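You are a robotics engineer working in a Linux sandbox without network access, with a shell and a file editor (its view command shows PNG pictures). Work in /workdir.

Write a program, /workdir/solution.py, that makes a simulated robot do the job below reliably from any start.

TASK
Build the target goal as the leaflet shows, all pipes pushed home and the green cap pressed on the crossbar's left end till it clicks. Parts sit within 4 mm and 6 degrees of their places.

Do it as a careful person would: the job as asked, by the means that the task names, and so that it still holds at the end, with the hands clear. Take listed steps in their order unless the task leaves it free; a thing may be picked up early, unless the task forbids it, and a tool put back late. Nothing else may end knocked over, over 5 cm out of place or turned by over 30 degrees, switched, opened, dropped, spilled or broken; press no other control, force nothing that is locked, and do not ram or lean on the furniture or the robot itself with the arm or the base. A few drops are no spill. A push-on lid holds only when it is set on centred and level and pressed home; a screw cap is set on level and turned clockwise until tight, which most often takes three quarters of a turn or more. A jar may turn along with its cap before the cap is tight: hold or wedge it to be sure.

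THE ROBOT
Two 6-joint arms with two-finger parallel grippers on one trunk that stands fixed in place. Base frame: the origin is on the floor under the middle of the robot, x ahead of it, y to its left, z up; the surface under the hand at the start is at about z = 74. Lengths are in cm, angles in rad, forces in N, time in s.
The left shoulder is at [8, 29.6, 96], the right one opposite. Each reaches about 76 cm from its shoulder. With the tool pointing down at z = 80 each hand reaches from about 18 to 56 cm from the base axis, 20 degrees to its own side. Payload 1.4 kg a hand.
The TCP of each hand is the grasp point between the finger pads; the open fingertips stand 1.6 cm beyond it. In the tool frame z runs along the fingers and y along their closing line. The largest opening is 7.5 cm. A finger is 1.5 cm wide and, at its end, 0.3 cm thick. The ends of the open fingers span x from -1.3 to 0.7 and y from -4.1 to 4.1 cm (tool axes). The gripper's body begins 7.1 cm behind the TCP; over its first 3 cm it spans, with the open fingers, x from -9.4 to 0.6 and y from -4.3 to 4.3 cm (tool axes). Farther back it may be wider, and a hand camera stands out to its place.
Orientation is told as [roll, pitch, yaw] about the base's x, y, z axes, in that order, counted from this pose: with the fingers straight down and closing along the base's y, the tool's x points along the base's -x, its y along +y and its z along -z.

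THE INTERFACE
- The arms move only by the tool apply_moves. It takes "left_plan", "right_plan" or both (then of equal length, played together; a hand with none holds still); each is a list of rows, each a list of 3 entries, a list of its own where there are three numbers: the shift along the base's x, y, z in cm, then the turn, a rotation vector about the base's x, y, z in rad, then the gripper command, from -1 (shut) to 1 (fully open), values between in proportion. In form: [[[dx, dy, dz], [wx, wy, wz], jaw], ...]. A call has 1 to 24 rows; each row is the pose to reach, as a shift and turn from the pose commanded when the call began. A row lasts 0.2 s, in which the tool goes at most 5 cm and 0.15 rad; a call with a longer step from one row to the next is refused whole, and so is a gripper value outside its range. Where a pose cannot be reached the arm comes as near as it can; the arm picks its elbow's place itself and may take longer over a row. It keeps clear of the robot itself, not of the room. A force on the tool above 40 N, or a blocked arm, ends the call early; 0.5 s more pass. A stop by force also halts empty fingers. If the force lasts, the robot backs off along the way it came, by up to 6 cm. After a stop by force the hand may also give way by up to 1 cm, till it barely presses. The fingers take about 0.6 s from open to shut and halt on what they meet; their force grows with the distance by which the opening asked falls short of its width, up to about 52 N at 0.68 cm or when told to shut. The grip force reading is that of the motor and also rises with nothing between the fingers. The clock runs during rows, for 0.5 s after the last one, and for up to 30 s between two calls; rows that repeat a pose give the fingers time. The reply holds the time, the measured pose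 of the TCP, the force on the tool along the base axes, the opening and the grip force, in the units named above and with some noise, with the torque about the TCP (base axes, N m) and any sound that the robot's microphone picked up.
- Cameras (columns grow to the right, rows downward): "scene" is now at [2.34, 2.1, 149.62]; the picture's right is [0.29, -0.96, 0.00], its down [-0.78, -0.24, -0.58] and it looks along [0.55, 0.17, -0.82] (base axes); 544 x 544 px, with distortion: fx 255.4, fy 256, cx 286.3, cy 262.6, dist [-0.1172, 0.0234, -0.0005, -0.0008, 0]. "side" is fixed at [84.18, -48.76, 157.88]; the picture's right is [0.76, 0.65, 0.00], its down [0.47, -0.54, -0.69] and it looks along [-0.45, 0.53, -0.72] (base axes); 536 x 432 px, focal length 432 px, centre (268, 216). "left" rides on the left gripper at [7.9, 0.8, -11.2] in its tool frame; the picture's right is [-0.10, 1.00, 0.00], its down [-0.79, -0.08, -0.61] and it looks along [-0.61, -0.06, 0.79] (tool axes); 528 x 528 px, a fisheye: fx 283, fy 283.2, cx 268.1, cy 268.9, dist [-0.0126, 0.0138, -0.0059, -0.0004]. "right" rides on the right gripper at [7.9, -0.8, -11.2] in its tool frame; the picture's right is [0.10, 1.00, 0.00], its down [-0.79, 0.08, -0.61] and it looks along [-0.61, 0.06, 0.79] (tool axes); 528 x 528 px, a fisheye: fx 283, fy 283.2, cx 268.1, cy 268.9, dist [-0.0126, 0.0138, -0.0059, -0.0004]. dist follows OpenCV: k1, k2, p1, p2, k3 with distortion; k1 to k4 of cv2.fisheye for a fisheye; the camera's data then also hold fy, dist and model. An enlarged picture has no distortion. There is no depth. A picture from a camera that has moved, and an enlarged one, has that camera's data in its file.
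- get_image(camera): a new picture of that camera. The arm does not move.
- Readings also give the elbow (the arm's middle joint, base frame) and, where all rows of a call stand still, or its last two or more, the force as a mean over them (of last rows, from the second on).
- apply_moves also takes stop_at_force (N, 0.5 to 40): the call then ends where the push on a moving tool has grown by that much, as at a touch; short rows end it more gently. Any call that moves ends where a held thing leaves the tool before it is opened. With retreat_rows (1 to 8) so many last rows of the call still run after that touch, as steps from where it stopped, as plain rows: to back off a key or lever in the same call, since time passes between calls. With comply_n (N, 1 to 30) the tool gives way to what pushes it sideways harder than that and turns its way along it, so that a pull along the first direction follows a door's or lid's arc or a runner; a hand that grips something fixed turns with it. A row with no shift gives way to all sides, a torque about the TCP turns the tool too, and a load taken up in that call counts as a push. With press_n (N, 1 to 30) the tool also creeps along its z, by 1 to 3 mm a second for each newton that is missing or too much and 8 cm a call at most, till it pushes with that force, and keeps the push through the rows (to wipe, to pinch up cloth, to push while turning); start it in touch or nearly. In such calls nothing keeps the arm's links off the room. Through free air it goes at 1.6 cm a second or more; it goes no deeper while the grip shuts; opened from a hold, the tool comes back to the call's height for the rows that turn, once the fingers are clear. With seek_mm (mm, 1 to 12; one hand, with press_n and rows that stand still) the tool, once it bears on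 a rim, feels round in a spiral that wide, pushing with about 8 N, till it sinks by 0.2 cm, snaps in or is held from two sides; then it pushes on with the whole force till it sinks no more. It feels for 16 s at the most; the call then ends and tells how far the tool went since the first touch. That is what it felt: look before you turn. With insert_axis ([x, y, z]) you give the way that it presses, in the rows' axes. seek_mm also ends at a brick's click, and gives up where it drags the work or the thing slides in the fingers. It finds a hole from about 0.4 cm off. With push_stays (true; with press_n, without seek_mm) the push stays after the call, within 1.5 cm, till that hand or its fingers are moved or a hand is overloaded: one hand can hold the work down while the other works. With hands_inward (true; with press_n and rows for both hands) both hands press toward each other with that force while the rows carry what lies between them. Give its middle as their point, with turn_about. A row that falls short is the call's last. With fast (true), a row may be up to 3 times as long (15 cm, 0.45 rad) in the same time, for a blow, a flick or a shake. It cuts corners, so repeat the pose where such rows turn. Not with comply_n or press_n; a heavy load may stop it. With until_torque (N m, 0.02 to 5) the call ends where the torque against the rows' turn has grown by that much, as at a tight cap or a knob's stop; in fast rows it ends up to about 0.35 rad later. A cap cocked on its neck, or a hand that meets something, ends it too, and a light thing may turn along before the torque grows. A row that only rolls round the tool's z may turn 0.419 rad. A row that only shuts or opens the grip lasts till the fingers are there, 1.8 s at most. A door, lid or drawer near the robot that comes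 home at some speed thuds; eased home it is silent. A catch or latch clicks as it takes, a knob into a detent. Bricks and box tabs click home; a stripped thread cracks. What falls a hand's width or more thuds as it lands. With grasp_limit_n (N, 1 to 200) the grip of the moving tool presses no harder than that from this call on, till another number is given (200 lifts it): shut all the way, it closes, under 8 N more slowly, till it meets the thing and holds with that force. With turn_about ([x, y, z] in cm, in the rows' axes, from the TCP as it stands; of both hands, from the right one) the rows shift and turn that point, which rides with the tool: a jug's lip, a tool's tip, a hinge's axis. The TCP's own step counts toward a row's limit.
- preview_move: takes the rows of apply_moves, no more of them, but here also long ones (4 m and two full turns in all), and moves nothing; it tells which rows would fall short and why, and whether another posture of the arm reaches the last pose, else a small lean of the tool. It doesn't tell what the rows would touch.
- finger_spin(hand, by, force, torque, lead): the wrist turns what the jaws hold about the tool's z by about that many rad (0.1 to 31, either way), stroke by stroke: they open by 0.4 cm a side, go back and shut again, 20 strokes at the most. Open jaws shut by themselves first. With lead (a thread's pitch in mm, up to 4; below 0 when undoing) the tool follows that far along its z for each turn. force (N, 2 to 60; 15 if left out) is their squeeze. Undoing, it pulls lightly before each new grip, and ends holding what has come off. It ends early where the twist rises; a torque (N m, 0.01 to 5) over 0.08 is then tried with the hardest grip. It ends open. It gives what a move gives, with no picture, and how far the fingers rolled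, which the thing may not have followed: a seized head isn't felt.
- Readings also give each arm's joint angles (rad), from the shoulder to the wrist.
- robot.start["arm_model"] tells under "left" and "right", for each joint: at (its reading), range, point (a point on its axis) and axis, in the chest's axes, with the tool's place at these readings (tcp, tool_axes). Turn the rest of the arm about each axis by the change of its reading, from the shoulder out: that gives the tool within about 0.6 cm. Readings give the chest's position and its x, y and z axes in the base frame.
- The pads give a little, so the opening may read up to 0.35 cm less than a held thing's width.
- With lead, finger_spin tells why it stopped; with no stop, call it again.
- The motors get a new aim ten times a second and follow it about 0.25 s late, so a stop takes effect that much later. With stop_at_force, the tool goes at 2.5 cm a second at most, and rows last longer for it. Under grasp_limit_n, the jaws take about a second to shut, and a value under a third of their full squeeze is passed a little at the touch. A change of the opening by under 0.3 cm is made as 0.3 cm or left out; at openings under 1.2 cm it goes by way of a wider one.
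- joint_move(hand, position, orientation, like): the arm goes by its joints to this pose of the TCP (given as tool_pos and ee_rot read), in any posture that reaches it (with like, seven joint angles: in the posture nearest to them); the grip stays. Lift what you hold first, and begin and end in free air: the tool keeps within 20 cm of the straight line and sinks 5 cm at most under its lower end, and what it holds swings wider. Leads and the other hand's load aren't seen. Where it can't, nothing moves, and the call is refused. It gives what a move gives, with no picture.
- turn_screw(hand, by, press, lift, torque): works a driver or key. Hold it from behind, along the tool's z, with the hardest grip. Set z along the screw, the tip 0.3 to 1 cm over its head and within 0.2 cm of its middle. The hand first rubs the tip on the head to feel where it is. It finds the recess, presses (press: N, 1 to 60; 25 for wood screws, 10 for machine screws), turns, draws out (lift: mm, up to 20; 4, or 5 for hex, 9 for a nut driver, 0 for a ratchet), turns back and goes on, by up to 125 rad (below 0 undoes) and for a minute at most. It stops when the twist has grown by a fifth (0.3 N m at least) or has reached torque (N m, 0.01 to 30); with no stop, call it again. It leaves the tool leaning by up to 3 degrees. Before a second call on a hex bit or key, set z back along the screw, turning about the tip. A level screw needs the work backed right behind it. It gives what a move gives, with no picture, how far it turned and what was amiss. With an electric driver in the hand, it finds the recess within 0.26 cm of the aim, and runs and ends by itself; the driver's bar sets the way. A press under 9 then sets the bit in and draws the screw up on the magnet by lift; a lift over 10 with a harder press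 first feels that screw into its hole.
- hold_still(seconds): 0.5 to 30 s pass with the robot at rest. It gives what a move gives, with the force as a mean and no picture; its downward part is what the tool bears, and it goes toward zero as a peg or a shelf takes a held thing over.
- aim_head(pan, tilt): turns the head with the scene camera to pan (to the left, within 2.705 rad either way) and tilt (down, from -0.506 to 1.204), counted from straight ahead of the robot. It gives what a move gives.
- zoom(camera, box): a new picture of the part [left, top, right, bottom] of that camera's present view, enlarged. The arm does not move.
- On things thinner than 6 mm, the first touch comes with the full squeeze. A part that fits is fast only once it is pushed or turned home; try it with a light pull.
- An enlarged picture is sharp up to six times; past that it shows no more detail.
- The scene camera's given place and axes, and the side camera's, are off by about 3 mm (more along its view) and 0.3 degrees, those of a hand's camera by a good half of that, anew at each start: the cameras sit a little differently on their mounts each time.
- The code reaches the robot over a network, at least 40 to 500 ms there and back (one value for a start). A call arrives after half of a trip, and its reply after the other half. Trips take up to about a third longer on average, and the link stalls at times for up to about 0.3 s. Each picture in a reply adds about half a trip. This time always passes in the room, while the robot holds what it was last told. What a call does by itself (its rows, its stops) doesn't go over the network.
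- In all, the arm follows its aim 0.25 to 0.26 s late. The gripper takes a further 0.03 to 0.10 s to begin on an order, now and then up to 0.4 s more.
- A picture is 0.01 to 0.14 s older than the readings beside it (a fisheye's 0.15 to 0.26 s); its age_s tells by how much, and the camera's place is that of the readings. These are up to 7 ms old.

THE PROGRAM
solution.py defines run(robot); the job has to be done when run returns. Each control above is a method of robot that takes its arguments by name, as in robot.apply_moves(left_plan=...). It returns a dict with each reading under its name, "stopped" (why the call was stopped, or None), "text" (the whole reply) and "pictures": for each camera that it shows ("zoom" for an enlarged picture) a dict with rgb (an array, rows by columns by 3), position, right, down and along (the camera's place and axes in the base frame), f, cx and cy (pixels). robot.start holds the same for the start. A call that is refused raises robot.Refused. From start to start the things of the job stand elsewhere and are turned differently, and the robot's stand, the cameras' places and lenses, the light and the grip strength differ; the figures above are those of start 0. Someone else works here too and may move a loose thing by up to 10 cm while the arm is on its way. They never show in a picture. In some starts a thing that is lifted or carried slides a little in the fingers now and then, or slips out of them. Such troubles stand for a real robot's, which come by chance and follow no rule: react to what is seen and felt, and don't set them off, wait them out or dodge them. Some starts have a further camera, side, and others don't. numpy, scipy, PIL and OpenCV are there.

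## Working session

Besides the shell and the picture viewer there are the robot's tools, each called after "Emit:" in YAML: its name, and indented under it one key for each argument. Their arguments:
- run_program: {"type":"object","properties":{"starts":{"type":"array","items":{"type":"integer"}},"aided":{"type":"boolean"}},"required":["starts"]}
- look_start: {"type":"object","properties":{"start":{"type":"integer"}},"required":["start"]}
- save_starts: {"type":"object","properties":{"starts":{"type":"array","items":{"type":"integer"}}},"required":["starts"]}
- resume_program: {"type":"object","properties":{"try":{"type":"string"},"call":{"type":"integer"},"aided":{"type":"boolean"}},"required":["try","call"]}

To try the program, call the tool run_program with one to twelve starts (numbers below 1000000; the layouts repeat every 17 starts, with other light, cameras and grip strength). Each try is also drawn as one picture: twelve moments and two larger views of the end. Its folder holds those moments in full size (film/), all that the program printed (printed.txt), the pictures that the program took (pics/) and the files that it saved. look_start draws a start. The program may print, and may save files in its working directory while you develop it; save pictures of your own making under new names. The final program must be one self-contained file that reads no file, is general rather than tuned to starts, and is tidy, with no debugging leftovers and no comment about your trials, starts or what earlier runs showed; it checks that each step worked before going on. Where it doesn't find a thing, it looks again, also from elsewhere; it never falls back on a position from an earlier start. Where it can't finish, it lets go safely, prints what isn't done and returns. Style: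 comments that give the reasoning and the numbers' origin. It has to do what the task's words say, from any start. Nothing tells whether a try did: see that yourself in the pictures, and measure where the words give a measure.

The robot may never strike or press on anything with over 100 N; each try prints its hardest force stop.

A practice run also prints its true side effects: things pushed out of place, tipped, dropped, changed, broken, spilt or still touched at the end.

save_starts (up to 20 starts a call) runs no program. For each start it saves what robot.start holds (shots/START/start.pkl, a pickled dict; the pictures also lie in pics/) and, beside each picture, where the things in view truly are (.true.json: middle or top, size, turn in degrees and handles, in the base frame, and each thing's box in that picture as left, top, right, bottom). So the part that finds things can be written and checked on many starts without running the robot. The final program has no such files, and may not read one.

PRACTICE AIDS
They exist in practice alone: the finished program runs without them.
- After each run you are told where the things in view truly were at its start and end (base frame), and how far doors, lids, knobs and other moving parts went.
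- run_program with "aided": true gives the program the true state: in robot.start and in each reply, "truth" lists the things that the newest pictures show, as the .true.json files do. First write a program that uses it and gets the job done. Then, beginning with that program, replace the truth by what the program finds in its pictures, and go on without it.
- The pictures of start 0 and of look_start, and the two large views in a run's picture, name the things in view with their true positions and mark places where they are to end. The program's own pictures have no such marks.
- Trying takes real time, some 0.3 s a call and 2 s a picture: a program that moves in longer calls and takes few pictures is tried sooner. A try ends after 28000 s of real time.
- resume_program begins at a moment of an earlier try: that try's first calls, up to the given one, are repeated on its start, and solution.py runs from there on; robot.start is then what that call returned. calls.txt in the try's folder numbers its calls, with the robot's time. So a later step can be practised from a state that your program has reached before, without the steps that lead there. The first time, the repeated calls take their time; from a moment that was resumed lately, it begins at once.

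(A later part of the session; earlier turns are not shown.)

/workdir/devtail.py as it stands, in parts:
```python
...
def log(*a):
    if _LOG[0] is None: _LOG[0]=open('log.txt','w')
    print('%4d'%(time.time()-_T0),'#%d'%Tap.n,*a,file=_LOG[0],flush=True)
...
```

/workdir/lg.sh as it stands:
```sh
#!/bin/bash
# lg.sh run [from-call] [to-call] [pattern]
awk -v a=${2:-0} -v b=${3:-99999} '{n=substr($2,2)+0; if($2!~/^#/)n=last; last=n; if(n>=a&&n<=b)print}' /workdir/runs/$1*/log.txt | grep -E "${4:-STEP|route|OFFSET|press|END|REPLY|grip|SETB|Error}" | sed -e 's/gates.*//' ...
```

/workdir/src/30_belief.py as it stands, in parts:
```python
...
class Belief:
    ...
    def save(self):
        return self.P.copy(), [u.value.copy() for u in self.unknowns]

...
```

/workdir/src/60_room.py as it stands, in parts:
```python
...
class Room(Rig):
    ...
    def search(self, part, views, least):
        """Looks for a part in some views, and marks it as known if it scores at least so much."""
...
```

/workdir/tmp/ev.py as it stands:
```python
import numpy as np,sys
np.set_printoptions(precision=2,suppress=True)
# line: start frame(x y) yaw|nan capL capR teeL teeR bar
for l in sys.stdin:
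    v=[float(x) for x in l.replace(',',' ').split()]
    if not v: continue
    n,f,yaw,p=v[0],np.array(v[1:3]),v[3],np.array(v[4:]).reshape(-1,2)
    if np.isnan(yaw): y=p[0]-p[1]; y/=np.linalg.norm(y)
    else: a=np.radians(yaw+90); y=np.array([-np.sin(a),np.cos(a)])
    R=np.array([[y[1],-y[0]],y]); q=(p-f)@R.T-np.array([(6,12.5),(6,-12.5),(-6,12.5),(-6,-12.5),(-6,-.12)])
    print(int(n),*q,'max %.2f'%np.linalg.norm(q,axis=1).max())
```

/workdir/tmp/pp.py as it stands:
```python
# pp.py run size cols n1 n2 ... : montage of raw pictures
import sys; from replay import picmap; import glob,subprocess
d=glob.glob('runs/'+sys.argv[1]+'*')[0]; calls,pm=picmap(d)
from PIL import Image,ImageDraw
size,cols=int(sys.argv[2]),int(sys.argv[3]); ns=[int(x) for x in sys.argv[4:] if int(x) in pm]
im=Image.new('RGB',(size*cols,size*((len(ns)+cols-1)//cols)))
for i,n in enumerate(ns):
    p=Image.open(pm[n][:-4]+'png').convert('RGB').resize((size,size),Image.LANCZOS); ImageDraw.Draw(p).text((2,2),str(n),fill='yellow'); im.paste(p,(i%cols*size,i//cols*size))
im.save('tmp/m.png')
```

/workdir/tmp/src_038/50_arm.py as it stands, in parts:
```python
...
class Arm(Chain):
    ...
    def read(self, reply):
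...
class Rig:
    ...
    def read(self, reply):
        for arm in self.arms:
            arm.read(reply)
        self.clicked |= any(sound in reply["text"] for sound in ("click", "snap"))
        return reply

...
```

```bash
cd /workdir; python3 tmp/ev.py <<'E'
136 54.4 10.5 nan 59.3 23.4 61.5 -1.4 47.3 22.4 49.5 -2.5 48.4 9.7
137 45.8 -0.7 nan 50.1 12.5 53.3 -12.3 38.2 11.0 41.4 -13.8 39.8 -1.6
138 38.0 -0.7 nan 46.0 10.7 41.9 -14.0 34.3 12.6 29.9 -12.0 32.0 0.2
139 46.3 -9.9 nan 55.9 0.2 48.3 -23.6 44.3 3.9 36.9 -20.0 40.5 -8.2
140 43.9 -10.4 nan 50.7 1.7 49.1 -23.2 38.7 2.5 37.1 -22.5 37.8 -10.2
141 37.6 -4.9 nan 41.8 8.4 45.3 -16.4 29.8 6.7 33.2 -18.2 31.5 -5.9
142 46.9 -5.8 nan 53.3 6.5 52.5 -18.5 41.2 6.9 40.5 -18.1 40.8 -5.8
144 44.8 -5.4 nan 51.8 6.5 49.6 -18.4 39.9 7.6 37.5 -17.4 38.6 -5.1
145 55.1 -5.2 nan 61.0 7.4 61.4 -17.6 48.8 7.2 49.2 -17.8 49.0 -5.4
146 46.0 -6.0 nan 53.2 5.9 50.8 -19.0 41.2 7.1 38.8 -17.9 39.9 -5.6
E
ls runs/039_start143/pics | wc -l;  ls runs/039_start147/pics | wc -l; W=200 ./lg.sh 039_start147 835 2000 'STEP|route|SETB|LOST|search|REPLY|grip'
```

```text
136 [ 0.02 -0.08] [0.02 0.02] [-0.02 -0.02] [-0.03 -0.02] [-0.05 -0.15] max 0.15
137 [-0.05  0.04] [-0.05  0.04] [-0.04  0.08] [-0.04  0.07] [-0.07 -0.  ] max 0.09
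138 [0.03 0.06] [0.03 0.02] [0.17 0.01] [-0.14  0.03] [-0.07  0.03] max 0.17
139 [0.07 0.04] [0.07 0.06] [-0.1   0.04] [0.12 0.02] [-0.04 -0.02] max 0.12
140 [0.01 0.01] [0.01 0.06] [-0.02  0.04] [-0.01 -0.01] [-0.1  -0.07] max 0.12
141 [0.02 0.08] [0.02 0.04] [-0.1   0.08] [-0.22 -0.05] [-0.18 -0.02] max 0.22
142 [ 0. -0.] [ 0.   -0.01] [-0.1   0.01] [-0.  0.] [-0.1  -0.08] max 0.12
144 [-0.07 -0.03] [-0.07 -0.03] [-0.03  0.02] [-0.22 -0.1 ] [-0.2  -0.13] max 0.24
145 [0.1 0. ] [0.1 0. ] [-0.1 -0. ] [-0.1 -0. ] [-0.1   0.02] max 0.10
146 [0.03 0.04] [0.03 0.02] [-0.03  0.08] [-0.03 -0.04] [-0.11 -0.07] max 0.13
1386
880
#836 grip right (4.57,) 4.57 0.0
#840 STEP 15 green cap
#841 route green cap [ 52.61 -28.7 75.34] pick right at[0. 0. 2.] z[-0.3 0. -1. ] x[-1. 0. 0.3] w2.8 4.3s
#853 grip right (0, 200) 2.77 50.9
#855 route green cap [ 52.93 -28.76 79.84] put 4.3s
#858 REPLY ['heard: thud', 'stopped in row 8 (right hand): the held thing left the tool; the commanded pose is now the measured one'] stopped in row 8 (right hand): the held thing left the tool; the c
#858 SETBACK stopped in row 8 (right hand): the held thing left the tool; the commanded pose is now the measured one
#860 grip right (0, 200) 0.0 39.2
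#860 LOST green cap [29.63 -2.36 83.7 ]
#861 grip right (1.8,) 1.8 0.0
#868 search green cap True [32.66 1.94 75.66] z [ 0.85 0.53 -0. ] [0.65 0.88 0.88 0.79 0.79 0.65 0.33 0. 0. 0. 0. 0. 0. 0. 0. 0.88] 2s
#868 route green cap [32.66 1.94 75.66] pick left at[0.8 0. 1.5] z[-1. 0. -0.] x[-0. 0. 1.] w2.8 5.8s
#872 SETBACK the green cap is the other way round
#873 route green cap [32.95 1.94 75.26] pick right at[0.5 0. 1.8] z[-0.9 0. -0.5] x[-0.5 0. 0.9] w2.8 4.3s
#883 grip right (0, 200) 2.74 51.3
#885 route green cap [32.93 1.83 79.69] pass at[-1. 0. 2.3] z[ 0.7 0. -0.7] x[-0.7 0. -0.7] w2.8 1.6s
#895 SETBACK something keeps the fingers from the green cap
#896 grip right (0, 200) 2.74 50.6
#897 route green cap [26.71 -0.71 92.17] pass at[0.2 0. 0.1] z[0. 0. 1.] x[ 1. 0. -0.] w2.8 3.1s
#912 SETBACK something keeps the fingers from the green cap
#913 grip right (0, 200) 2.74 50.9
#914 route green cap [ 26.99 -7.29 101.16] pass at[-0.7 0. 1.9] z[ 0.7 0. -0.7] x[-0.7 0. -0.7] w2.8 1.8s
#927 SETBACK something keeps the fingers from the green cap
#928 grip right (0, 200) 2.74 51.2
#929 route green cap [28.46 -2.29 96.98] pass at[0.6 0. 0.3] z[-0.5 0. 0.9] x[0.9 0. 0.5] w2.8 3.0s
#942 SETBACK something keeps the fingers from the green cap
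#943 grip right (0, 200) 2.74 50.8
#944 route green cap [30.98 5.31 87.45] pass at[0.6 0. 0.3] z[-0.5 0. 0.9] x[0.9 0. 0.5] w2.8 2.9s
#955 SETBACK something keeps the fingers from the green cap
#956 grip right (0, 200) 2.74 50.9
#957 route green cap [31.14 5.19 87.26] pass at[0.9 0. 0.7] z[-0.9 0. 0.5] x[0.5 0. 0.9] w2.8 3.6s
#970 SETBACK something keeps the fingers from the green cap
#971 grip right (0, 200) 2.74 50.6
#973 SETBACK no place to set the green cap down
#974 grip right (0, 200) 2.74 50.6
#974 SETBACK no place to set the green cap down
#975 grip right (0, 200) 2.74 51.7
#975 SETBACK no place to set the green cap down
#976 grip right (0, 200) 2.74 51.2
#976 SETBACK no place to set the green cap down
#977 grip right (0, 200) 2.74 50.9
#977 SETBACK no place to set the green cap down
#978 grip right (0, 200) 2.74 51.4
#978 SETBACK no place to set the green cap down
#979 grip right (0, 200) 2.74 51.4
#979 SETBACK no place to set the green cap down
#980 grip right (0, 200) 2.74 50.8
#980 SETBACK no place to set the green cap down
```

```bash
cd /workdir && W=170 ./lg.sh 039_start143 230 640 'STEP|route|SETB|LOST|search|REPLY|grip'; W=170 ./lg.sh 039_start143 1325 1600 'STEP|route|SETB|LOST|search|REPLY|grip' | head -30
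```

```text
#230 STEP 3 black cap
#232 route black cap [ 64.56 -29.92 75.37] pick right at[-0.5 0. 1.8] z[ 0.5 0. -0.9] x[-0.9 0. -0.5] w2.8 3.0s
#244 grip right (0, 200) 2.75 53.9
#246 route black cap [ 64.68 -29.99 79.92] pass at[-0.3 0. 0.1] z[0.5 0. 0.9] x[ 0.9 0. -0.5] w2.8 2.0s
#257 grip left (0, 200) 2.75 53.5
#258 grip right (4.55,) 4.55 0.1
#262 route black cap [37.97 7.37 90.09] pass at[-0.8 0. 1.3] z[ 1. 0. -0.3] x[-0.3 0. -1. ] w2.8 2.4s
#269 SETBACK something keeps the fingers from the black cap
#270 grip left (0, 200) 2.75 54.0
#272 route black cap [32.4 -7.84 85.01] pass at[-0.7 0. 1.5] z[ 0.9 0. -0.5] x[-0.5 0. -0.9] w2.8 1.1s
#281 SETBACK something keeps the fingers from the black cap
#282 grip left (0, 200) 2.75 54.1
#283 route black cap [32.82 -8.13 85.53] pass at[-0.8 0. 1.3] z[ 1. 0. -0.3] x[-0.3 0. -1. ] w2.8 0.8s
#293 SETBACK something keeps the fingers from the black cap
#294 grip left (0, 200) 2.75 54.0
#296 route black cap [32.13 -7.91 84.92] pass at[-0.7 0. 1.5] z[ 0.9 0. -0.5] x[-0.5 0. -0.9] w2.8 1.0s
#305 SETBACK something keeps the fingers from the black cap
#306 grip left (0, 200) 2.75 53.8
#307 route black cap [32.92 -8.42 85.76] pass at[-0.8 0. 1.3] z[ 1. 0. -0.3] x[-0.3 0. -1. ] w2.8 3.5s
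#324 grip right (0, 200) 3.04 53.4
#325 REPLY ['heard: thud, thud, thud, thud'] None
#325 grip left (4.55,) 4.55 0.1
#328 REPLY ['stopped in row 16 (left hand): the force on the tool passed its limit at 44 N (the readings are from after the stop) (hand on the other arm); the commanded p
#328 SETBACK stopped in row 16 (left hand): the force on the tool passed its limit at 44 N (the readings are from after the stop) (hand on the other arm); the commanded p
#329 grip right (0, 200) 1.76 53.9
#329 LOST black cap [36.93 1.88 97.61]
#330 REPLY ['right hand out of reach, approached as far as the arm can: row 2 (row 2: joint 6 at its end (1 is at the shoulder); short by 2.3 cm and 0.122 rad)'] None
#330 SETBACK the arm fell short
#340 search black cap False [36.93 1.88 97.61] z [ 0.55 -0.59 -0.59] [0. 0.4 0.43 0.39 0.43 0.35 0. 0.37 0.33 0. 0. 0. 0.16 0.16 0. ] 3s
#340 search black cap False [36.93 1.88 97.61] z [ 0.55 -0.59 -0.59] [0. 0.41 0.41 0. 0.39 0. 0.41 0.32 0.4 0. 0. 0. 0.16 0.16 0. ] 3s
#344 search black cap False [36.93 1.88 97.61] z [ 0.55 -0.59 -0.59] [0.53 0.46 0. 0. 0. 0.47 0.39 0.38 0.37 0. 0. ] 2s
#344 search black cap True [ 24.42 -16.31 75.36] z [-0.69 -0.72 0. ] [0.51 0.49 0. 0.31 0. 0.49 0.46 0.39 0.38 0. 0. 0.56] 3s
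#344 route black cap [ 58.33 -32.99 75.39] pick right at[-0.4 0. 1.9] z[ 0.3 0. -1. ] x[-1. 0. -0.3] w2.8 7.3s
#355 grip right (0, 200) 2.75 53.8
#357 route black cap [ 58.21 -32.96 79.53] pass at[-0.3 0. 0.1] z[0.5 0. 0.9] x[ 0.9 0. -0.5] w2.8 4.7s
#372 grip left (0, 200) 2.75 54.2
#373 grip right (4.55,) 4.55 0.1
#377 route black cap [31.13 -7.78 99.81] pass at[-0.8 0. 1.3] z[ 1. 0. -0.3] x[-0.3 0. -1. ] w2.8 0.8s
#384 SETBACK something keeps the fingers from the black cap
#385 grip left (0, 200) 2.75 54.5
#387 LOST black cap [ 24.42 -16.3 75.37]
#395 search black cap False [ 24.42 -16.3 75.37] z [-0.69 -0.72 0. ] [0. 0.42 0.45 0.49 0. 0. 0.49 0.51 0.34 0. 0. 0. 0.16 0.16 0. ] 4s
#395 search black cap True [ 22.14 -30.18 76.57] z [ 0.83 0.56 -0. ] [0. 0.4 0.51 0. 0.45 0.33 0.45 0.34 0. 0. 0. 0. 0.16 0. 0. 0.51] 5s
#395 route black cap [ 23.03 32.52 131.69] pass at[-0.7 0. 1.5] z[ 0.9 0. -0.5] x[-0.5 0. -0.9] w2.8 0.8s
#411 grip right (0, 200) 2.88 53.9
#412 grip left (4.55,) 4.55 0.0
#416 route black cap [31.61 -9.01 87.29] fit 0.8s
#450 grip right (4.54,) 4.54 0.1
#453 STEP 4 black cap
#454 route black cap [ 22.16 -30.16 76.57] pick right at[-0.7 0. 1.8] z[ 0.8 0. -0.6] x[-0.6 0. -0.8] w2.8 1.3s
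#459 LOST black cap [ 22.16 -30.16 76.57]
#459 SETBACK the black cap is not where it was
#465 search black cap False [ 22.16 -30.16 76.57] z [ 0.83 0.56 -0. ] [0.4 0.28 0.38 0.42 0.46 0.41 0. 0. 0. 0. 0. 0. 0. 0.16 0. ] 3s
#465 search black cap False [ 51.57 -17.28 75.56] z [ 0.35 0.94 -0. ] [0. 0.47 0.38 0.39 0. 0.38 0.37 0. 0.35 0. 0. 0. 0. 0.16 0. 0. ] 4s
#469 search black cap False [ 51.58 -17.29 75.56] z [ 0.35 0.94 -0. ] [0. 0.29 0.38 0.41 0.36 0.38 0.3 0. 0. 0. 0. ] 2s
#469 search black cap True [29. 15.67 76.67] z [-0.92 -0.39 0. ] [0.29 0. 0.3 0.35 0.3 0.41 0.35 0.37 0. 0. 0. 0.4 ] 2s
#469 route black cap [29. 15.67 76.67] pick left at[0.8 0. 1.5] z[-1. 0. -0.] x[-0. 0. 1.] w2.8 0.9s
#474 LOST black cap [29. 15.67 76.67]
#474 SETBACK the black cap is not where it was
#480 search black cap False [29. 15.67 76.67] z [-0.92 -0.39 0. ] [0. 0.26 0.38 0.36 0. 0.43 0. 0. 0.34 0. 0. 0. 0. 0. 0. ] 6s
#480 search black cap True [ 51.77 -17.42 75.42] z [-0.38 -0.93 -0. ] [0.45 0.26 0.3 0.38 0.38 0.36 0.36 0. 0. 0. 0. 0. 0. 0. 0. 0.41] 6s
#480 LOST black cap [ 51.77 -17.42 75.42]
#480 SETBACK no way to bring the black cap to its place
#484 search black cap False [ 51.77 -17.42 75.42] z [-0.38 -0.93 -0. ] [0.26 0.38 0. 0.38 0. 0. 0.37 0. 0. 0. 0. 0. 0. 0. 0. ] 4s
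#484 search black cap False [81.33 15.68 75.72] z [ 0.21 -0.98 0. ] [0.38 0.37 0. 0.26 0.43 0.37 0. 0.4 0.36 0. 0. 0. 0. 0. 0. 0. ] 9s
#488 search black cap False [81.34 15.67 75.72] z [ 0.21 -0.98 0. ] [0. 0.4 0. 0. 0. 0. 0.39 0.3 0. 0. 0.21] 4s
#488 search black cap False [81.34 15.67 75.72] z [ 0.21 -0.98 0. ] [0. 0.36 0. 0. 0.4 0. 0. 0.41 0.38 0. 0.21] 2s
#493 search black cap False [81.33 15.67 75.72] z [ 0.21 -0.98 0. ] [0 0 0 0 0 0 0 0 0 0 0] 2s
#493 search black cap False [81.33 15.67 75.72] z [ 0.21 -0.98 0. ] [0 0 0 0 0 0 0 0 0 0 0] 2s
#498 search black cap False [81.33 15.67 75.72] z [ 0.21 -0.98 0. ] [0. 0. 0. 0. 0. 0. 0. 0.25 0. 0. 0. ] 1s
#498 search black cap False [81.33 15.67 75.72] z [ 0.21 -0.98 0. ] [0 0 0 0 0 0 0 0 0 0 0] 2s
#504 search black cap False [81.32 15.67 75.72] z [ 0.21 -0.98 0. ] [0 0 0 0 0 0 0 0 0 0 0] 1s
#504 search black cap False [81.32 15.67 75.72] z [ 0.21 -0.98 0. ] [0 0 0 0 0 0 0 0 0 0 0] 2s
#510 search black cap False [81.32 15.68 75.72] z [ 0.21 -0.98 0. ] [0.39 0.3 0.25 0. 0. 0. 0. 0. 0. 0. 0. ] 1s
#510 search black cap False [81.32 15.68 75.72] z [ 0.21 -0.98 0. ] [0. 0.31 0.31 0. 0. 0. 0. 0. 0. 0. 0. ] 1s
#513 search black cap False [81.32 15.68 75.72] z [ 0.21 -0.98 0. ] [0 0 0 0 0 0 0 0 0 0 0] 2s
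#513 search black cap False [81.32 15.68 75.72] z [ 0.21 -0.98 0. ] [0. 0.34 0.33 0. 0. 0. 0.19 0. 0. 0. 0. ] 2s
#519 search black cap False [81.32 15.68 75.72] z [ 0.21 -0.98 0. ] [0.37 0.33 0.4 0. 0.36 0. 0. 0. 0. 0.48 0. ] 1s
#519 search black cap False [81.32 15.68 75.72] z [ 0.21 -0.98 0. ] [0.28 0.37 0.4 0. 0.32 0.29 0. 0. 0. 0.17 0. ] 2s
#522 REPLY ["left hand out of reach, approached as far as the arm can: row 17 (row 17: the arm would meet the robot's body; short by 0.7 cm and 0.017 rad)"] None
#522 SETBACK the arm fell short
#528 search black cap False [81.32 15.68 75.72] z [ 0.21 -0.98 0. ] [0.35 0.3 0.37 0.42 0.37 0. 0.36 0.27 0.36 0. 0. 0. 0. 0. 0. ] 4s
#528 search black cap False [81.32 15.68 75.72] z [ 0.21 -0.98 0. ] [0. 0.36 0.36 0.37 0.31 0.34 0. 0. 0.34 0. 0. 0. 0. 0. 0. ] 4s
#532 search black cap False [81.32 15.67 75.72] z [ 0.21 -0.98 0. ] [0. 0.41 0.39 0. 0.33 0. 0. 0.34 0.35 0. 0.17] 2s
#532 search black cap True [63.68 10.47 74.44] z [-0. 0. 1.] [0.39 0. 0.38 0. 0.39 0.37 0. 0.39 0.44 0. 0.16 0.48] 2s
#532 route black cap [63.68 10.47 74.44] pick left at[-1. 0. 2.3] z[ 0.7 0. -0.7] x[-0.7 0. -0.7] w2.8 2.9s
#535 LOST black cap [63.68 10.47 74.44]
#535 SETBACK the black cap is not where it was
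#541 search black cap False [63.68 10.47 74.44] z [-0. 0. 1.] [0.38 0. 0. 0. 0.4 0.41 0. 0.31 0.41 0. 0. 0. 0. 0. 0. ] 4s
#541 search black cap False [63.68 10.47 74.44] z [-0. 0. 1.] [0.28 0.38 0. 0.3 0.32 0.39 0. 0.37 0.38 0. 0. 0. 0. 0. 0. ] 4s
#545 search black cap False [63.68 10.47 74.44] z [-0. 0. 1.] [0. 0. 0. 0.34 0.31 0. 0. 0. 0. 0. 0.17] 2s
#545 search black cap False [63.68 10.47 74.44] z [-0. 0. 1.] [0. 0. 0. 0. 0. 0.4 0. 0.4 0. 0. 0.15] 2s
#550 search black cap False [63.68 10.47 74.44] z [-0. 0. 1.] [0 0 0 0 0 0 0 0 0 0 0] 2s
#550 search black cap False [63.68 10.47 74.44] z [-0. 0. 1.] [0. 0. 0.31 0. 0. 0. 0. 0.29 0. 0. 0. ] 2s
#555 search black cap False [63.68 10.47 74.44] z [-0. 0. 1.] [0. 0.49 0. 0. 0. 0. 0. 0. 0. 0. 0. ] 3s
#555 search black cap False [63.68 10.47 74.44] z [-0. 0. 1.] [0 0 0 0 0 0 0 0 0 0 0] 1s
#561 search black cap False [63.68 10.47 74.44] z [-0. 0. 1.] [0. 0. 0. 0. 0. 0.1 0. 0. 0. 0. 0. ] 4s
#561 search black cap False [57.23 2.49 74.93] z [-0.98 0.21 -0.01] [0. 0.38 0. 0. 0.33 0.1 0. 0. 0. 0. 0. 0. ] 4s
#564 search black cap False [57.24 2.49 74.93] z [-0.98 0.21 -0.01] [0.38 0.28 0.39 0.39 0.37 0.39 0. 0.29 0. 0. 0. ] 1s
#564 search black cap False [57.24 2.49 74.93] z [-0.98 0.21 -0.01] [0.38 0.33 0.37 0.42 0. 0.33 0. 0.29 0. 0. 0. ] 1s
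#569 search black cap False [57.23 2.49 74.93] z [-0.98 0.21 -0.01] [0 0 0 0 0 0 0 0 0 0 0] 2s
#569 search black cap False [57.23 2.49 74.93] z [-0.98 0.21 -0.01] [0 0 0 0 0 0 0 0 0 0 0] 2s
#573 search black cap False [57.24 2.49 74.93] z [-0.98 0.21 -0.01] [0. 0. 0. 0. 0.24 0.25 0. 0. 0. 0. 0. ] 1s
#573 search black cap False [57.24 2.49 74.93] z [-0.98 0.21 -0.01] [0. 0. 0. 0. 0. 0. 0.26 0.25 0. 0. 0. ] 1s
#579 search black cap False [57.24 2.49 74.93] z [-0.98 0.21 -0.01] [0. 0.16 0. 0. 0. 0. 0.32 0. 0. 0. 0. ] 1s
#579 search black cap False [57.24 2.49 74.93] z [-0.98 0.21 -0.01] [0. 0. 0.24 0. 0. 0.33 0. 0. 0. 0. 0. ] 1s
#584 search black cap False [57.24 2.49 74.93] z [-0.98 0.21 -0.01] [0.23 0.43 0.31 0.39 0.38 0. 0.35 0.32 0. 0. 0. ] 2s
#584 search black cap False [57.24 2.49 74.93] z [-0.98 0.21 -0.01] [0. 0.39 0.42 0. 0.43 0.39 0.29 0.3 0. 0. 0. ] 1s
#589 search black cap False [57.23 2.49 74.93] z [-0.98 0.21 -0.01] [0. 0. 0.4 0. 0. 0.41 0.53 0. 0. 0. 0. ] 3s
#589 search black cap False [ 90.13 -22.27 75.73] z [ 0.05 1. -0. ] [0. 0. 0.4 0. 0. 0.47 0. 0.25 0. 0. 0. 0. ] 3s
#592 search black cap False [ 90.12 -22.27 75.73] z [ 0.05 1. -0. ] [0.33 0. 0. 0.35 0.34 0. 0. 0.45 0. 0. 0. ] 1s
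#592 search black cap False [ 90.12 -22.27 75.73] z [ 0.05 1. -0. ] [0. 0. 0.32 0.28 0.33 0. 0. 0. 0. 0. 0. ] 1s
#592 SETBACK the black cap is nowhere to be seen
#598 search black cap False [ 90.12 -22.28 75.73] z [ 0.05 1. -0. ] [0.38 0.39 0.37 0.37 0. 0.3 0.33 0. 0.31 0. 0. 0. 0. 0. 0. ] 4s
#598 search black cap False [ 90.12 -22.28 75.73] z [ 0.05 1. -0. ] [0.36 0.36 0. 0.37 0.35 0. 0. 0.37 0.39 0. 0. 0. 0. 0. 0. ] 3s
#602 search black cap False [ 90.12 -22.28 75.73] z [ 0.05 1. -0. ] [0.32 0.26 0.28 0. 0.3 0. 0. 0. 0. 0. 0. ] 2s
#602 search black cap False [ 90.12 -22.28 75.73] z [ 0.05 1. -0. ] [0.26 0.31 0. 0.25 0. 0. 0. 0. 0.32 0. 0. ] 3s
#605 search black cap False [ 90.11 -22.3 75.73] z [ 0.05 1. -0. ] [0.28 0.28 0. 0. 0. 0. 0.24 0.24 0. 0. 0. ] 2s
#605 search black cap True [30.96 14.14 76.61] z [-0.92 -0.4 -0. ] [0.28 0.28 0.36 0.39 0.4 0.28 0.24 0.4 0. 0. 0. 0.39] 4s
#605 route black cap [30.96 14.14 76.61] pick right at[0.5 0. 1.8] z[-0.9 0. -0.5] x[-0.5 0. 0.9] w2.8 2.0s
#608 LOST black cap [30.96 14.14 76.61]
#608 SETBACK the black cap is not where it was
#614 search black cap False [30.96 14.14 76.61] z [-0.92 -0.4 -0. ] [0.38 0.3 0.36 0.31 0.44 0. 0.32 0.37 0.38 0. 0. 0. 0. 0. 0. ] 3s
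#614 search black cap False [30.96 14.14 76.61] z [-0.92 -0.4 -0. ] [0. 0.27 0.29 0.32 0. 0.41 0.38 0. 0.42 0. 0. 0. 0. 0. 0. ] 4s
#618 search black cap False [30.96 14.14 76.61] z [-0.92 -0.4 -0. ] [0. 0. 0. 0. 0.23 0. 0. 0. 0. 0. 0. ] 2s
#618 search black cap False [30.96 14.14 76.61] z [-0.92 -0.4 -0. ] [0.35 0. 0. 0. 0. 0. 0. 0. 0. 0. 0. ] 2s
#622 search black cap False [30.96 14.14 76.61] z [-0.92 -0.4 -0. ] [0.41 0.44 0.44 0.44 0.44 0. 0. 0.42 0. 0. 0. ] 2s
#622 search black cap True [ 73.27 -31.15 75.69] z [-0.76 0.65 0. ] [0.37 0.43 0.43 0.45 0. 0.43 0.41 0. 0. 0. 0. 0.45] 2s
#622 route black cap [ 73.27 -31.15 75.69] pick right at[0.4 0. 1.9] z[-0.7 0. -0.7] x[-0.7 0. 0.7] w2.8 1.6s
#627 LOST black cap [ 73.26 -31.15 75.69]
#627 SETBACK the black cap is not where it was
#627 STEP 4 yellow target
#633 search black cap False [ 73.26 -31.15 75.69] z [-0.76 0.65 0. ] [0.31 0. 0.36 0.39 0.39 0.33 0.37 0. 0.38 0. 0. 0. 0. 0. 0. ] 4s
#633 search black cap False [ 73.26 -31.15 75.69] z [-0.76 0.65 0. ] [0.43 0.37 0.37 0. 0.37 0.38 0. 0.28 0. 0. 0. 0. 0. 0. 0. ] 3s
#633 route yellow target [ 54.39 -37.03 78.2 ] pick right at[-0.1 0. 4.9] z[ 0.7 0. -0.7] x[-0.7 0. -0.7] w5.4 0.3s
#640 grip right (0, 200) 5.2 53.8
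#1329 REPLY ['heard: snap'] None
#1334 grip left (4.54,) 4.54 0.1
#1338 grip right (4.55,) 4.55 0.0
#1339 STEP 15 black cap
#1340 LOST black cap [51.96 6.53 75.68]
#1340 SETBACK no way to bring the black cap to its place
#1348 search black cap False [51.96 6.53 75.68] z [-0.21 0.97 0.09] [0.37 0.43 0. 0.37 0.43 0.35 0. 0. 0.35 0. 0. 0. 0. 0.16 0. ] 3s
#1348 search black cap True [61.02 3.41 75.68] z [-0.14 -0.99 -0.02] [0.43 0.4 0.42 0.38 0.37 0. 0.35 0.34 0.28 0. 0. 0. 0. 0.16 0. 0.43] 3s
#1348 LOST black cap [61.02 3.41 75.68]
#1348 SETBACK no way to bring the black cap to its place
#1352 search black cap False [61.02 3.41 75.68] z [-0.14 -0.99 -0.02] [0.37 0. 0.25 0.49 0.38 0.39 0.28 0.32 0. 0. 0. 0. 0. 0.16 0. ] 3s
#1352 search black cap False [ 60.92 -16.78 75.78] z [-0.06 1. -0. ] [0.44 0.3 0. 0.37 0.31 0.37 0. 0.36 0.36 0. 0. 0. 0. 0.16 0. 0. ] 3s
#1356 search black cap False [ 60.92 -16.78 75.78] z [-0.06 1. -0. ] [0. 0. 0. 0. 0.26 0.44 0.44 0.24 0. 0. 0. ] 2s
#1356 search black cap True [22.29 7.73 75.34] z [-0.98 -0.18 0. ] [0. 0. 0. 0.38 0.4 0. 0.41 0. 0.42 0. 0. 0.41] 2s
#1356 route black cap [22.29 7.73 75.34] pick left at[0.9 0. 0.7] z[-0.9 0. 0.5] x[0.5 0. 0.9] w2.8 1.1s
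#1369 grip left (0, 200) 0.0 28.7
#1369 LOST black cap [22.17 7.21 74.88]
#1369 SETBACK the fingers missed the black cap
#1370 grip left (1.8,) 1.8 0.0
#1377 search black cap False [22.17 7.21 74.88] z [-1. 0. 0.01] [0. 0.38 0.38 0.38 0.34 0. 0. 0.43 0. 0. 0. 0. 0. 0. 0. ] 3s
#1377 search black cap False [22.17 7.21 74.88] z [-1. 0. 0.01] [0. 0.41 0.37 0. 0.26 0.38 0. 0. 0. 0. 0. 0. 0. 0. 0. ] 3s
#1381 search black cap False [22.17 7.21 74.88] z [-1. 0. 0.01] [0.41 0.4 0. 0. 0. 0.38 0.34 0. 0. 0. 0. ] 2s
#1381 search black cap True [32.15 1.86 75.2 ] z [-0. -0. -1.] [0. 0. 0.47 0.38 0. 0. 0.34 0. 0. 0. 0. 0.39] 2s
#1381 route black cap [32.15 1.86 75.2 ] pick left at[0.2 0. 0.1] z[0. 0. 1.] x[ 1. 0. -0.] w2.8 1.2s
#1383 LOST black cap [32.15 1.86 75.2 ]
#1383 SETBACK the black cap is not where it was
#1389 search black cap False [32.15 1.86 75.2 ] z [-0. -0. -1.] [0.37 0.36 0.39 0. 0. 0.38 0.42 0.29 0.36 0. 0. 0. 0. 0. 0. ] 3s
#1389 search black cap False [32.15 1.86 75.2 ] z [-0. -0. -1.] [0.31 0.36 0. 0.38 0.37 0. 0.32 0. 0. 0. 0. 0. 0. 0. 0. ] 3s
#1393 search black cap False [32.15 1.86 75.2 ] z [-0. -0. -1.] [0. 0. 0.29 0. 0. 0. 0. 0. 0. 0. 0. ] 2s
#1393 search black cap False [32.15 1.86 75.2 ] z [-0. -0. -1.] [0.28 0. 0.29 0. 0. 0. 0. 0. 0.29 0. 0. ] 2s
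```

```bash
cd /workdir && F='s/ \(leafle\|net\|pad\|yellow\|blueta\|orange\|longpi\|crossb\|tee\|shortp\):[0-9]*\/[0-9]*//g'; W=260 ./lg.sh 039_start143 262 326 . | sed -e "$F" -e 's/dq.* e / e/' | cut -c1-130 | head -80; python3 - 039_start143 400 4 261 265 266 269 276 277 281 288 289 293 321 323 < tmp/pp.py
```

```text
#262 move right 28 [ 23.78 -32.76 131.14] err [-0.21 0.02 -0.4 ]  e[19 -8 11 9 20 -8] F [ 0. 1. -2.]
#262 route black cap [37.97 7.37 90.09] pass at[-0.8 0. 1.3] z[ 1. 0. -0.3] x[-0.3 0. -1. ] w2.8 2.4s
#263 move left 15 [32.18 -9.08 87.49] err [-0.2 0.03 0.01]  e[ 3 -5 0 11 0 -3] F [-0. 0. -0.]
#265 move right 20 [ 33.08 -12.98 91.44] err [-0.1 0.04 0.04]  e[ 1 -5 6 -3 -2 6] F [-1. 1. -0.]
#267 view l713 n2 frame:75/54
#267 view r906 l713 n1 blackc:89/52
#268 move right 5 [ 32.76 -10.6 88.5 ] err [-0.14 -0.37 0.7 ]  e[-16 -14 -4 32 -15 -16] F [-0. -4. 4.]
#269 view r847 n2 blackc:91/50
#269 SETBACK something keeps the fingers from the black cap
#270 grip left (0, 200) 2.75 54.0
#271 view s266 n2 frame:58/39 greenc:85/54
#272 view s1519 n2 frame:84/30
#272 view s1519 n2
#272 route black cap [32.4 -7.84 85.01] pass at[-0.7 0. 1.5] z[ 0.9 0. -0.5] x[-0.5 0. -0.9] w2.8 1.1s
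#274 move right 21 [ 23.88 -32.86 131.58] err [-0.1 -0.09 0.02]  e[21 2 -6 7 31 4] F [-0. 0. 1.]
#275 move left 4 [32.39 -9.02 87.42] err [-0.05 0.11 -0.15]  e[-1 1 3 0 -1 3] F [ 1. 0. -1.]
#277 move right 22 [ 33.59 -13.94 90.45] err [0.02 0.01 0.2 ]  e[ 0 -3 -3 7 -3 4] F [1. 1. 0.]
#279 view l698 n2 frame:76/52
#279 view r903 l698 n2 blackc:81/51
#280 move right 5 [ 33.22 -11.06 87.92] err [ 0.21 -0.6 0.36]  e[-25 -7 6 8 -16 -7] F [ 0. -6. 1.]
#281 view r821 n2 blackc:86/39
#281 SETBACK something keeps the fingers from the black cap
#282 grip left (0, 200) 2.75 54.1
#283 view s266 n2 frame:60/42 greenc:91/86
#283 route black cap [32.82 -8.13 85.53] pass at[-0.8 0. 1.3] z[ 1. 0. -0.3] x[-0.3 0. -1. ] w2.8 0.8s
#285 move right 23 [ 23.67 -32.83 131.56] err [-0.32 -0.07 -0.01]  e[14 -8 2 4 24 6] F [-0. 0. 0.]
#286 move left 3 [32.33 -9.06 87.37] err [-0.11 0.06 -0.18]  e[ 2 1 7 -9 2 -2] F [-1. -0. 0.]
#288 move right 20 [ 33.45 -12.53 91.81] err [0.07 0.15 0.38]  e[ 4 -5 -11 10 -1 2] F [1. 0. 0.]
#290 view l705 n2 frame:85/58
#290 view r906 l705 n2 blackc:88/46
#291 move right 1 [ 33.24 -12.93 91.42] err [-0.08 -0.12 0.04]  e[-3 -2 0 7 1 -4] F [-0. 0. -1.]
#292 move right 5 [ 32.77 -10.72 88.5 ] err [-0.1 -0.46 0.8 ]  e[-18 -25 3 26 -10 -4] F [ 0. -3. 3.]
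#293 view r843 n1 blackc:97/50
#293 SETBACK something keeps the fingers from the black cap
#294 grip left (0, 200) 2.75 54.0
#295 view s266 n2 frame:57/39 greenc:76/33
#296 view s1519 n1 frame:82/55
#296 view s1519 n2
#296 route black cap [32.13 -7.91 84.92] pass at[-0.7 0. 1.5] z[ 0.9 0. -0.5] x[-0.5 0. -0.9] w2.8 1.0s
#298 move right 21 [ 23.9 -32.69 131.56] err [-0.09 0.08 -0. ]  e[-12 -4 2 0 -18 -2] F [ 1. -1. -1.]
#299 move left 4 [32.38 -9.37 87.63] err [-0.04 -0.24 0.05]  e[ 6 2 -6 2 6 4] F [-0. 0. 1.]
#301 move right 22 [ 33.79 -14.3 90.55] err [0.18 0.03 0.13]  e[ 0 1 -7 2 -3 3] F [ 0. 0. -0.]
#303 view l706 n2 frame:78/51
#303 view r899 l706 n2 blackc:77/40
#304 move right 5 [ 33.17 -11.41 88.05] err [ 0.2 -0.66 0.28]  e[-25 -7 3 14 -7 -9] F [ 0. -6. 0.]
#305 view r820 n1 blackc:80/69
#305 SETBACK something keeps the fingers from the black cap
#306 grip left (0, 200) 2.75 53.8
#307 view s266 n2 frame:59/42 greenc:91/86
#307 route black cap [32.92 -8.42 85.76] pass at[-0.8 0. 1.3] z[ 1. 0. -0.3] x[-0.3 0. -1. ] w2.8 3.5s
#309 move right 23 [ 23.8 -32.77 131.25] err [-0.19 0. -0.32]  e[ 4 -12 17 0 6 -1] F [ 0. -0. -1.]
#310 move left 3 [32.37 -9.11 87.56] err [-0.06 -0.01 0. ]  e[ 2 -2 2 0 2 -2] F [0. 0. 0.]
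#312 move right 20 [ 33.48 -12.72 91.64] err [0.04 0.03 0.02]  e[ 0 0 -1 -2 -2 -1] F [ 0. 0. -0.]
#314 view l705 n2 frame:79/54
#314 view r891 l705 n2 blackc:89/52
#315 move right 5 [ 33.1 -10.24 88.02] err [0.07 0.02 0.11]  e[-1 2 -7 8 -3 -1] F [ 1. 0. -1.]
#316 view r719 n1 blackc:93/50
#317 move right 1 [33.05 -9.96 87.78] err [0.25 0.07 0.27]  e[ 0 -4 -8 3 1 7] F [2. 0. 0.]
#318 view r712 n2 blackc:88/50
#319 move right 1 [33.02 -9.93 87.75] err [0.28 0.04 0.31]  e[-2 -4 -8 1 -4 0] F [-1. -0. 1.]
#320 view r713 n1 blackc:94/50
#321 move right 1 [32.95 -9.83 87.67] err [0.24 0.13 0.23]  e[ 0 -5 -1 -9 -6 7] F [ 1. -1. 1.]
#322 view r713 n1 blackc:92/50
#323 move right 1 [32.85 -9.8 87.52] err [0.19 0.07 0.17]  e[ 0 -8 3 -12 -1 4] F [ 1. -1. 1.]
#324 grip right (0, 200) 3.04 53.4
#325 REPLY ['heard: thud, thud, thud, thud'] None
#325 grip left (4.55,) 4.55 0.1
#326 move left 4 [31.55 -5.5 88.58] err [ 0.45 -0.73 -0.38]  e[ 27 18 -12 -29 54 -42] F [ 0. -7. -4.]
```

View /workdir/tmp/m.png

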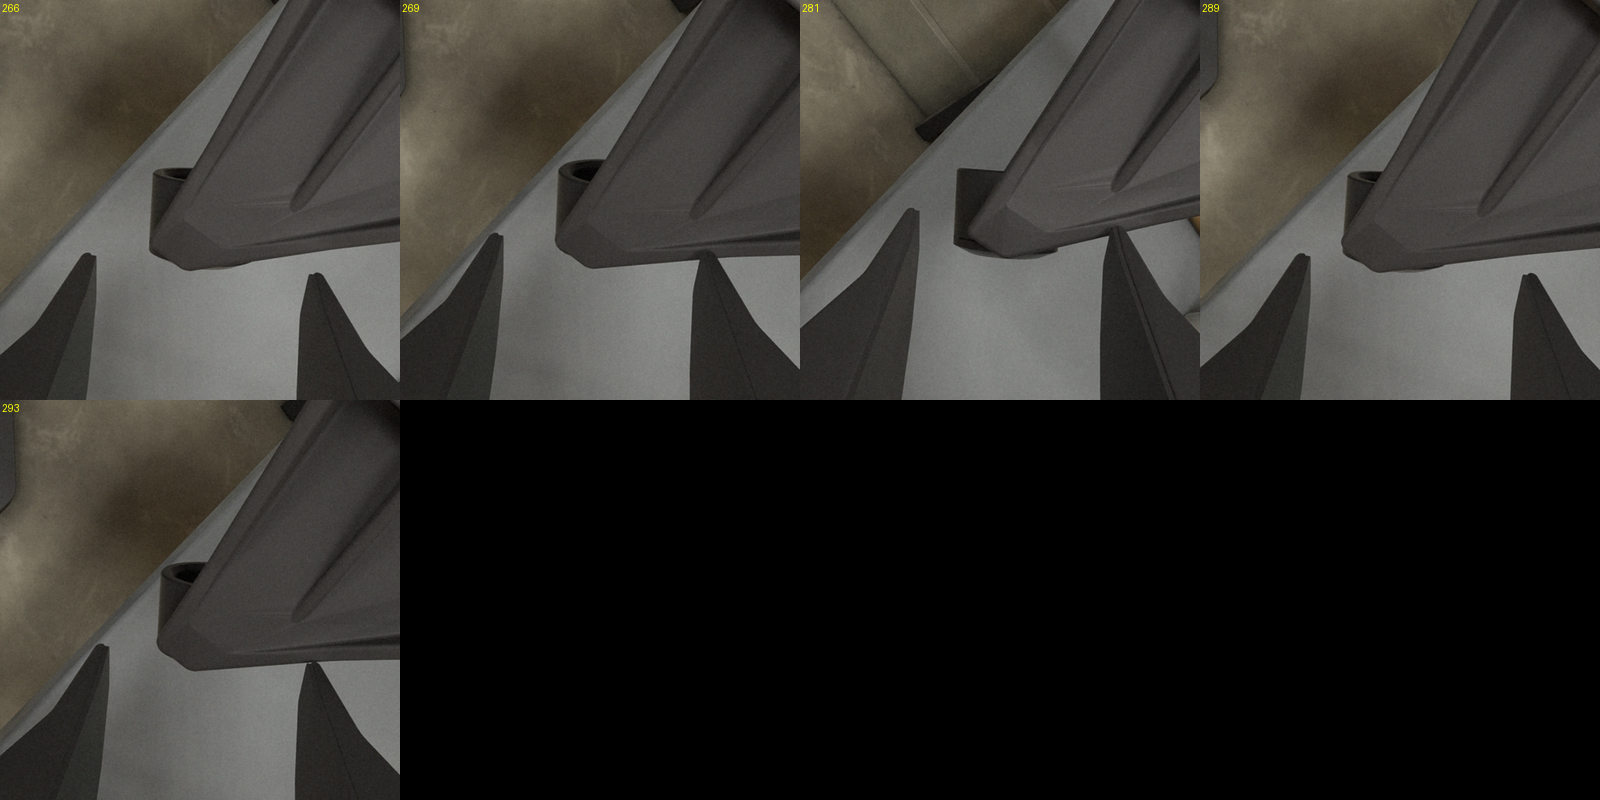

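```bash
cd /workdir && F='s/ \(leafle\|net\|pad\|yellow\|blueta\|orange\|longpi\|crossb\|tee\|shortp\|blackc\):[0-9]*\/[0-9]*//g'; W=260 ./lg.sh 039_start147 872 930 . | sed -e "$F" -e 's/dq.* e .* F/ F/' | cut -c1-130 | head -70; python3 - <<'E'
import glob,re
from PIL import Image,ImageDraw
fs=[f for f in sorted(glob.glob('runs/039_start147/ov_*.jpg')) if 884<=int(f[-8:-4])<=927][:18]
im=Image.new('RGB',(6*320,3*320))
for i,f in enumerate(fs):
    p=Image.open(f).resize((320,320),Image.LANCZOS); ImageDraw.Draw(p).text((2,2),f[-8:-4],fill='yellow'); im.paste(p,(i%6*320,i//6*320))
im.save('tmp/m.png')
for d in sorted(glob.glob('runs/03[689]*')):
    L=open(d+'/log.txt').read().split('\n'); out=[]
    for i,l in enumerate(L):
        m=re.search(r'#(\d+) route (.*?) \[.*\] (pass|put)',l)
        if m:
            if m[3]=='put': out.append(m[2].replace(' ','')[:6]+':put'); continue
            n=0
            for k in L[i+1:]:
                n+=' move ' in k
                if 'SETBACK' in k: r='X'; break
                if ' grip ' in k: r=''; break
            out.append('%s:%d%s'%(m[2].replace(' ','')[:6],n,r))
    print(d[-3:],int(d[-3:])%17,*out)
E
```

```text
#872 SETBACK the green cap is the other way round
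#873 view s835 n2 frame:76/19
#873 route green cap [32.95 1.94 75.26] pick right at[0.5 0. 1.8] z[-0.9 0. -0.5] x[-0.5 0. 0.9] w2.8 4.3s
#875 move left 33 [ 23.35 32.42 131.18] err [-0.38 -0.17 -0.24]  F [-1. 1. -0.]
#877 move right 32 [30.17 0.34 79.66] err [-0.18 0.03 -0.02]  F [-1. -1. -0.]
#878 view r859 n2 frame:67/36
#878 view r859 n1 greenc:96/92
#880 move right 5 [32. 1.38 75.79] err [-0.2 -0.05 0.02]  F [-0. -0. 0.]
#881 view r687 n3 frame:60/26
#881 view r687 n2 greenc:80/64
#883 grip right (0, 200) 2.74 51.3
#884 move right 6 [32.17 1.34 80.29] err [ 0.11 -0.02 -0.05]  F [-0. -0. -0.]
#885 view r283 n2 frame:81/72
#885 view r283 n1 greenc:88/62
#885 route green cap [32.93 1.83 79.69] pass at[-1. 0. 2.3] z[ 0.7 0. -0.7] x[-0.7 0. -0.7] w2.8 1.6s
#887 move right 17 [27.28 0.87 95.36] err [ 0.02 -0.01 -0.14]  F [ 0. -0. -0.]
#889 move left 20 [28.19 3.84 99.66] err [ 0.08 -0.03 -0.05]  F [ 1. -0. 0.]
#891 view l895 n2 frame:60/10
#891 view r694 n1 frame:95/64
#891 view l895 r694 n2 greenc:81/26
#893 move left 5 [28.17 1.71 97. ] err [0.45 0.15 1.52]  F [2. 4. 6.]
#894 view l833 n2 frame:55/29
#894 view l833 n1 greenc:97/50
#895 SETBACK something keeps the fingers from the green cap
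#896 grip right (0, 200) 2.74 50.6
#897 view s836 n2 frame:79/25
#897 route green cap [26.71 -0.71 92.17] pass at[0.2 0. 0.1] z[0. 0. 1.] x[ 1. 0. -0.] w2.8 3.1s
#899 move left 21 [ 23.39 32.32 131.36] err [-0.31 -0.29 -0.07]  F [-0. 1. 0.]
#901 move right 21 [ 26.92 -6. 102.72] err [ 0.05 -0.01 -0.07]  F [-0. 1. -0.]
#903 move left 24 [ 25.04 0.08 103.98] err [-0.03 -0.05 -0.1 ]  F [-0. 0. -0.]
#905 view l843 n2
#905 view l843 r703 n2 greenc:74/20
#907 move left 5 [ 25.75 -3.57 101.92] err [-0.4 0.45 -0.71]  F [-0. 5. 0.]
#908 view l740 n2
#908 view l740 n1 greenc:90/60
#910 move left 2 [ 25.92 -4.63 101.37] err [-0.54 0.57 -0.61]  F [-2. 9. 0.]
#911 view l739 n2
#911 view l739 n2 greenc:81/62
#912 SETBACK something keeps the fingers from the green cap
#913 grip right (0, 200) 2.74 50.9
#914 view s836 n2 frame:72/50
#914 route green cap [ 26.99 -7.29 101.16] pass at[-0.7 0. 1.9] z[ 0.7 0. -0.7] x[-0.7 0. -0.7] w2.8 1.8s
#916 move left 29 [ 23.15 32.56 131.66] err [-0.54 -0.05 0.23]  F [ 0. -1. 1.]
#918 move right 12 [25.53 -0.55 99.61] err [ 0.1 -0.03 -0.05]  F [ 0. -0. 1.]
#920 move left 29 [ 23.38 1.93 103.38] err [-0.14 0.05 -0.06]  F [-0. -1. 1.]
#922 view l870 n2 frame:85/45
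#922 view r684 n2 frame:87/49
#922 view l870 r684 n2 greenc:73/16
#924 move left 1 [ 23.36 1.8 103.24] err [-0.46 -0.03 0.05]  F [-2. 1. 1.]
#925 move left 5 [ 25.13 0.09 101.03] err [-0.56 -0.08 1.59]  F [-6. 8. 7.]
#926 view l846 n2 frame:87/43
#926 view l846 n1 greenc:100/50
#927 SETBACK something keeps the fingers from the green cap
#928 grip right (0, 200) 2.74 51.2
#929 view s837 n2 frame:66/44
#929 route green cap [28.46 -2.29 96.98] pass at[0.6 0. 0.3] z[-0.5 0. 0.9] x[0.9 0. 0.5] w2.8 3.0s
103 1 shortp:3 greenc:put
104 2 longpi:4 crossb:4 greenc:3
105 3 greenc:put
107 5 longpi:4 longpi:4 tee:put greenc:3
108 6 net:4 pad:6 greenc:put greenc:3X
111 9 shortp:4 shortp:5 blackc:put tee:put crossb:4 greenc:put
114 12 shortp:8 net:5 crossb:6 greenc:3
117 15 longpi:5 tee:put crossb:5 greenc:put
119 0 shortp:4 net:5 crossb:3 greenc:put
123 4 longpi:4 greenc:put
126 7 shortp:4 shortp:5X shortp:4 blackc:3 blackc:4X blackc:5 blackc:put pad:put tee:put crossb:3 greenc:6
127 8 shortp:3 greenc:put
129 10 shortp:4 greenc:put
130 11 net:3 longpi:4 longpi:4 crossb:4 crossb:7
132 13 shortp:3 greenc:put
133 14 shortp:4 crossb:3 greenc:3
135 16 shortp:7 blackc:put blackc:put tee:put greenc:put
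136 0 shortp:3 net:4 crossb:4 greenc:put
137 1 shortp:5 greenc:put
138 2 longpi:3 crossb:5 greenc:4
139 3 shortp:4 greenc:put
140 4 longpi:5 greenc:put
141 5 longpi:3 longpi:3 tee:put greenc:3
142 6 shortp:0X net:5 tee:put greenc:put
143 7 shortp:5 shortp:7 blackc:4 blackc:3X blackc:4X blackc:5X blackc:4X blackc:8 blackc:6 blackc:3X blackc:7 pad:put tee:put crossb:5 greenc:6
144 8 shortp:4 greenc:put
145 9 shortp:4 shortp:4 blackc:put crossb:4 greenc:put
146 10 shortp:5X shortp:5 greenc:put
147 11 net:5 longpi:3 longpi:3 greenc:put greenc:3X greenc:5X greenc:5X greenc:4X greenc:4X greenc:5X
```

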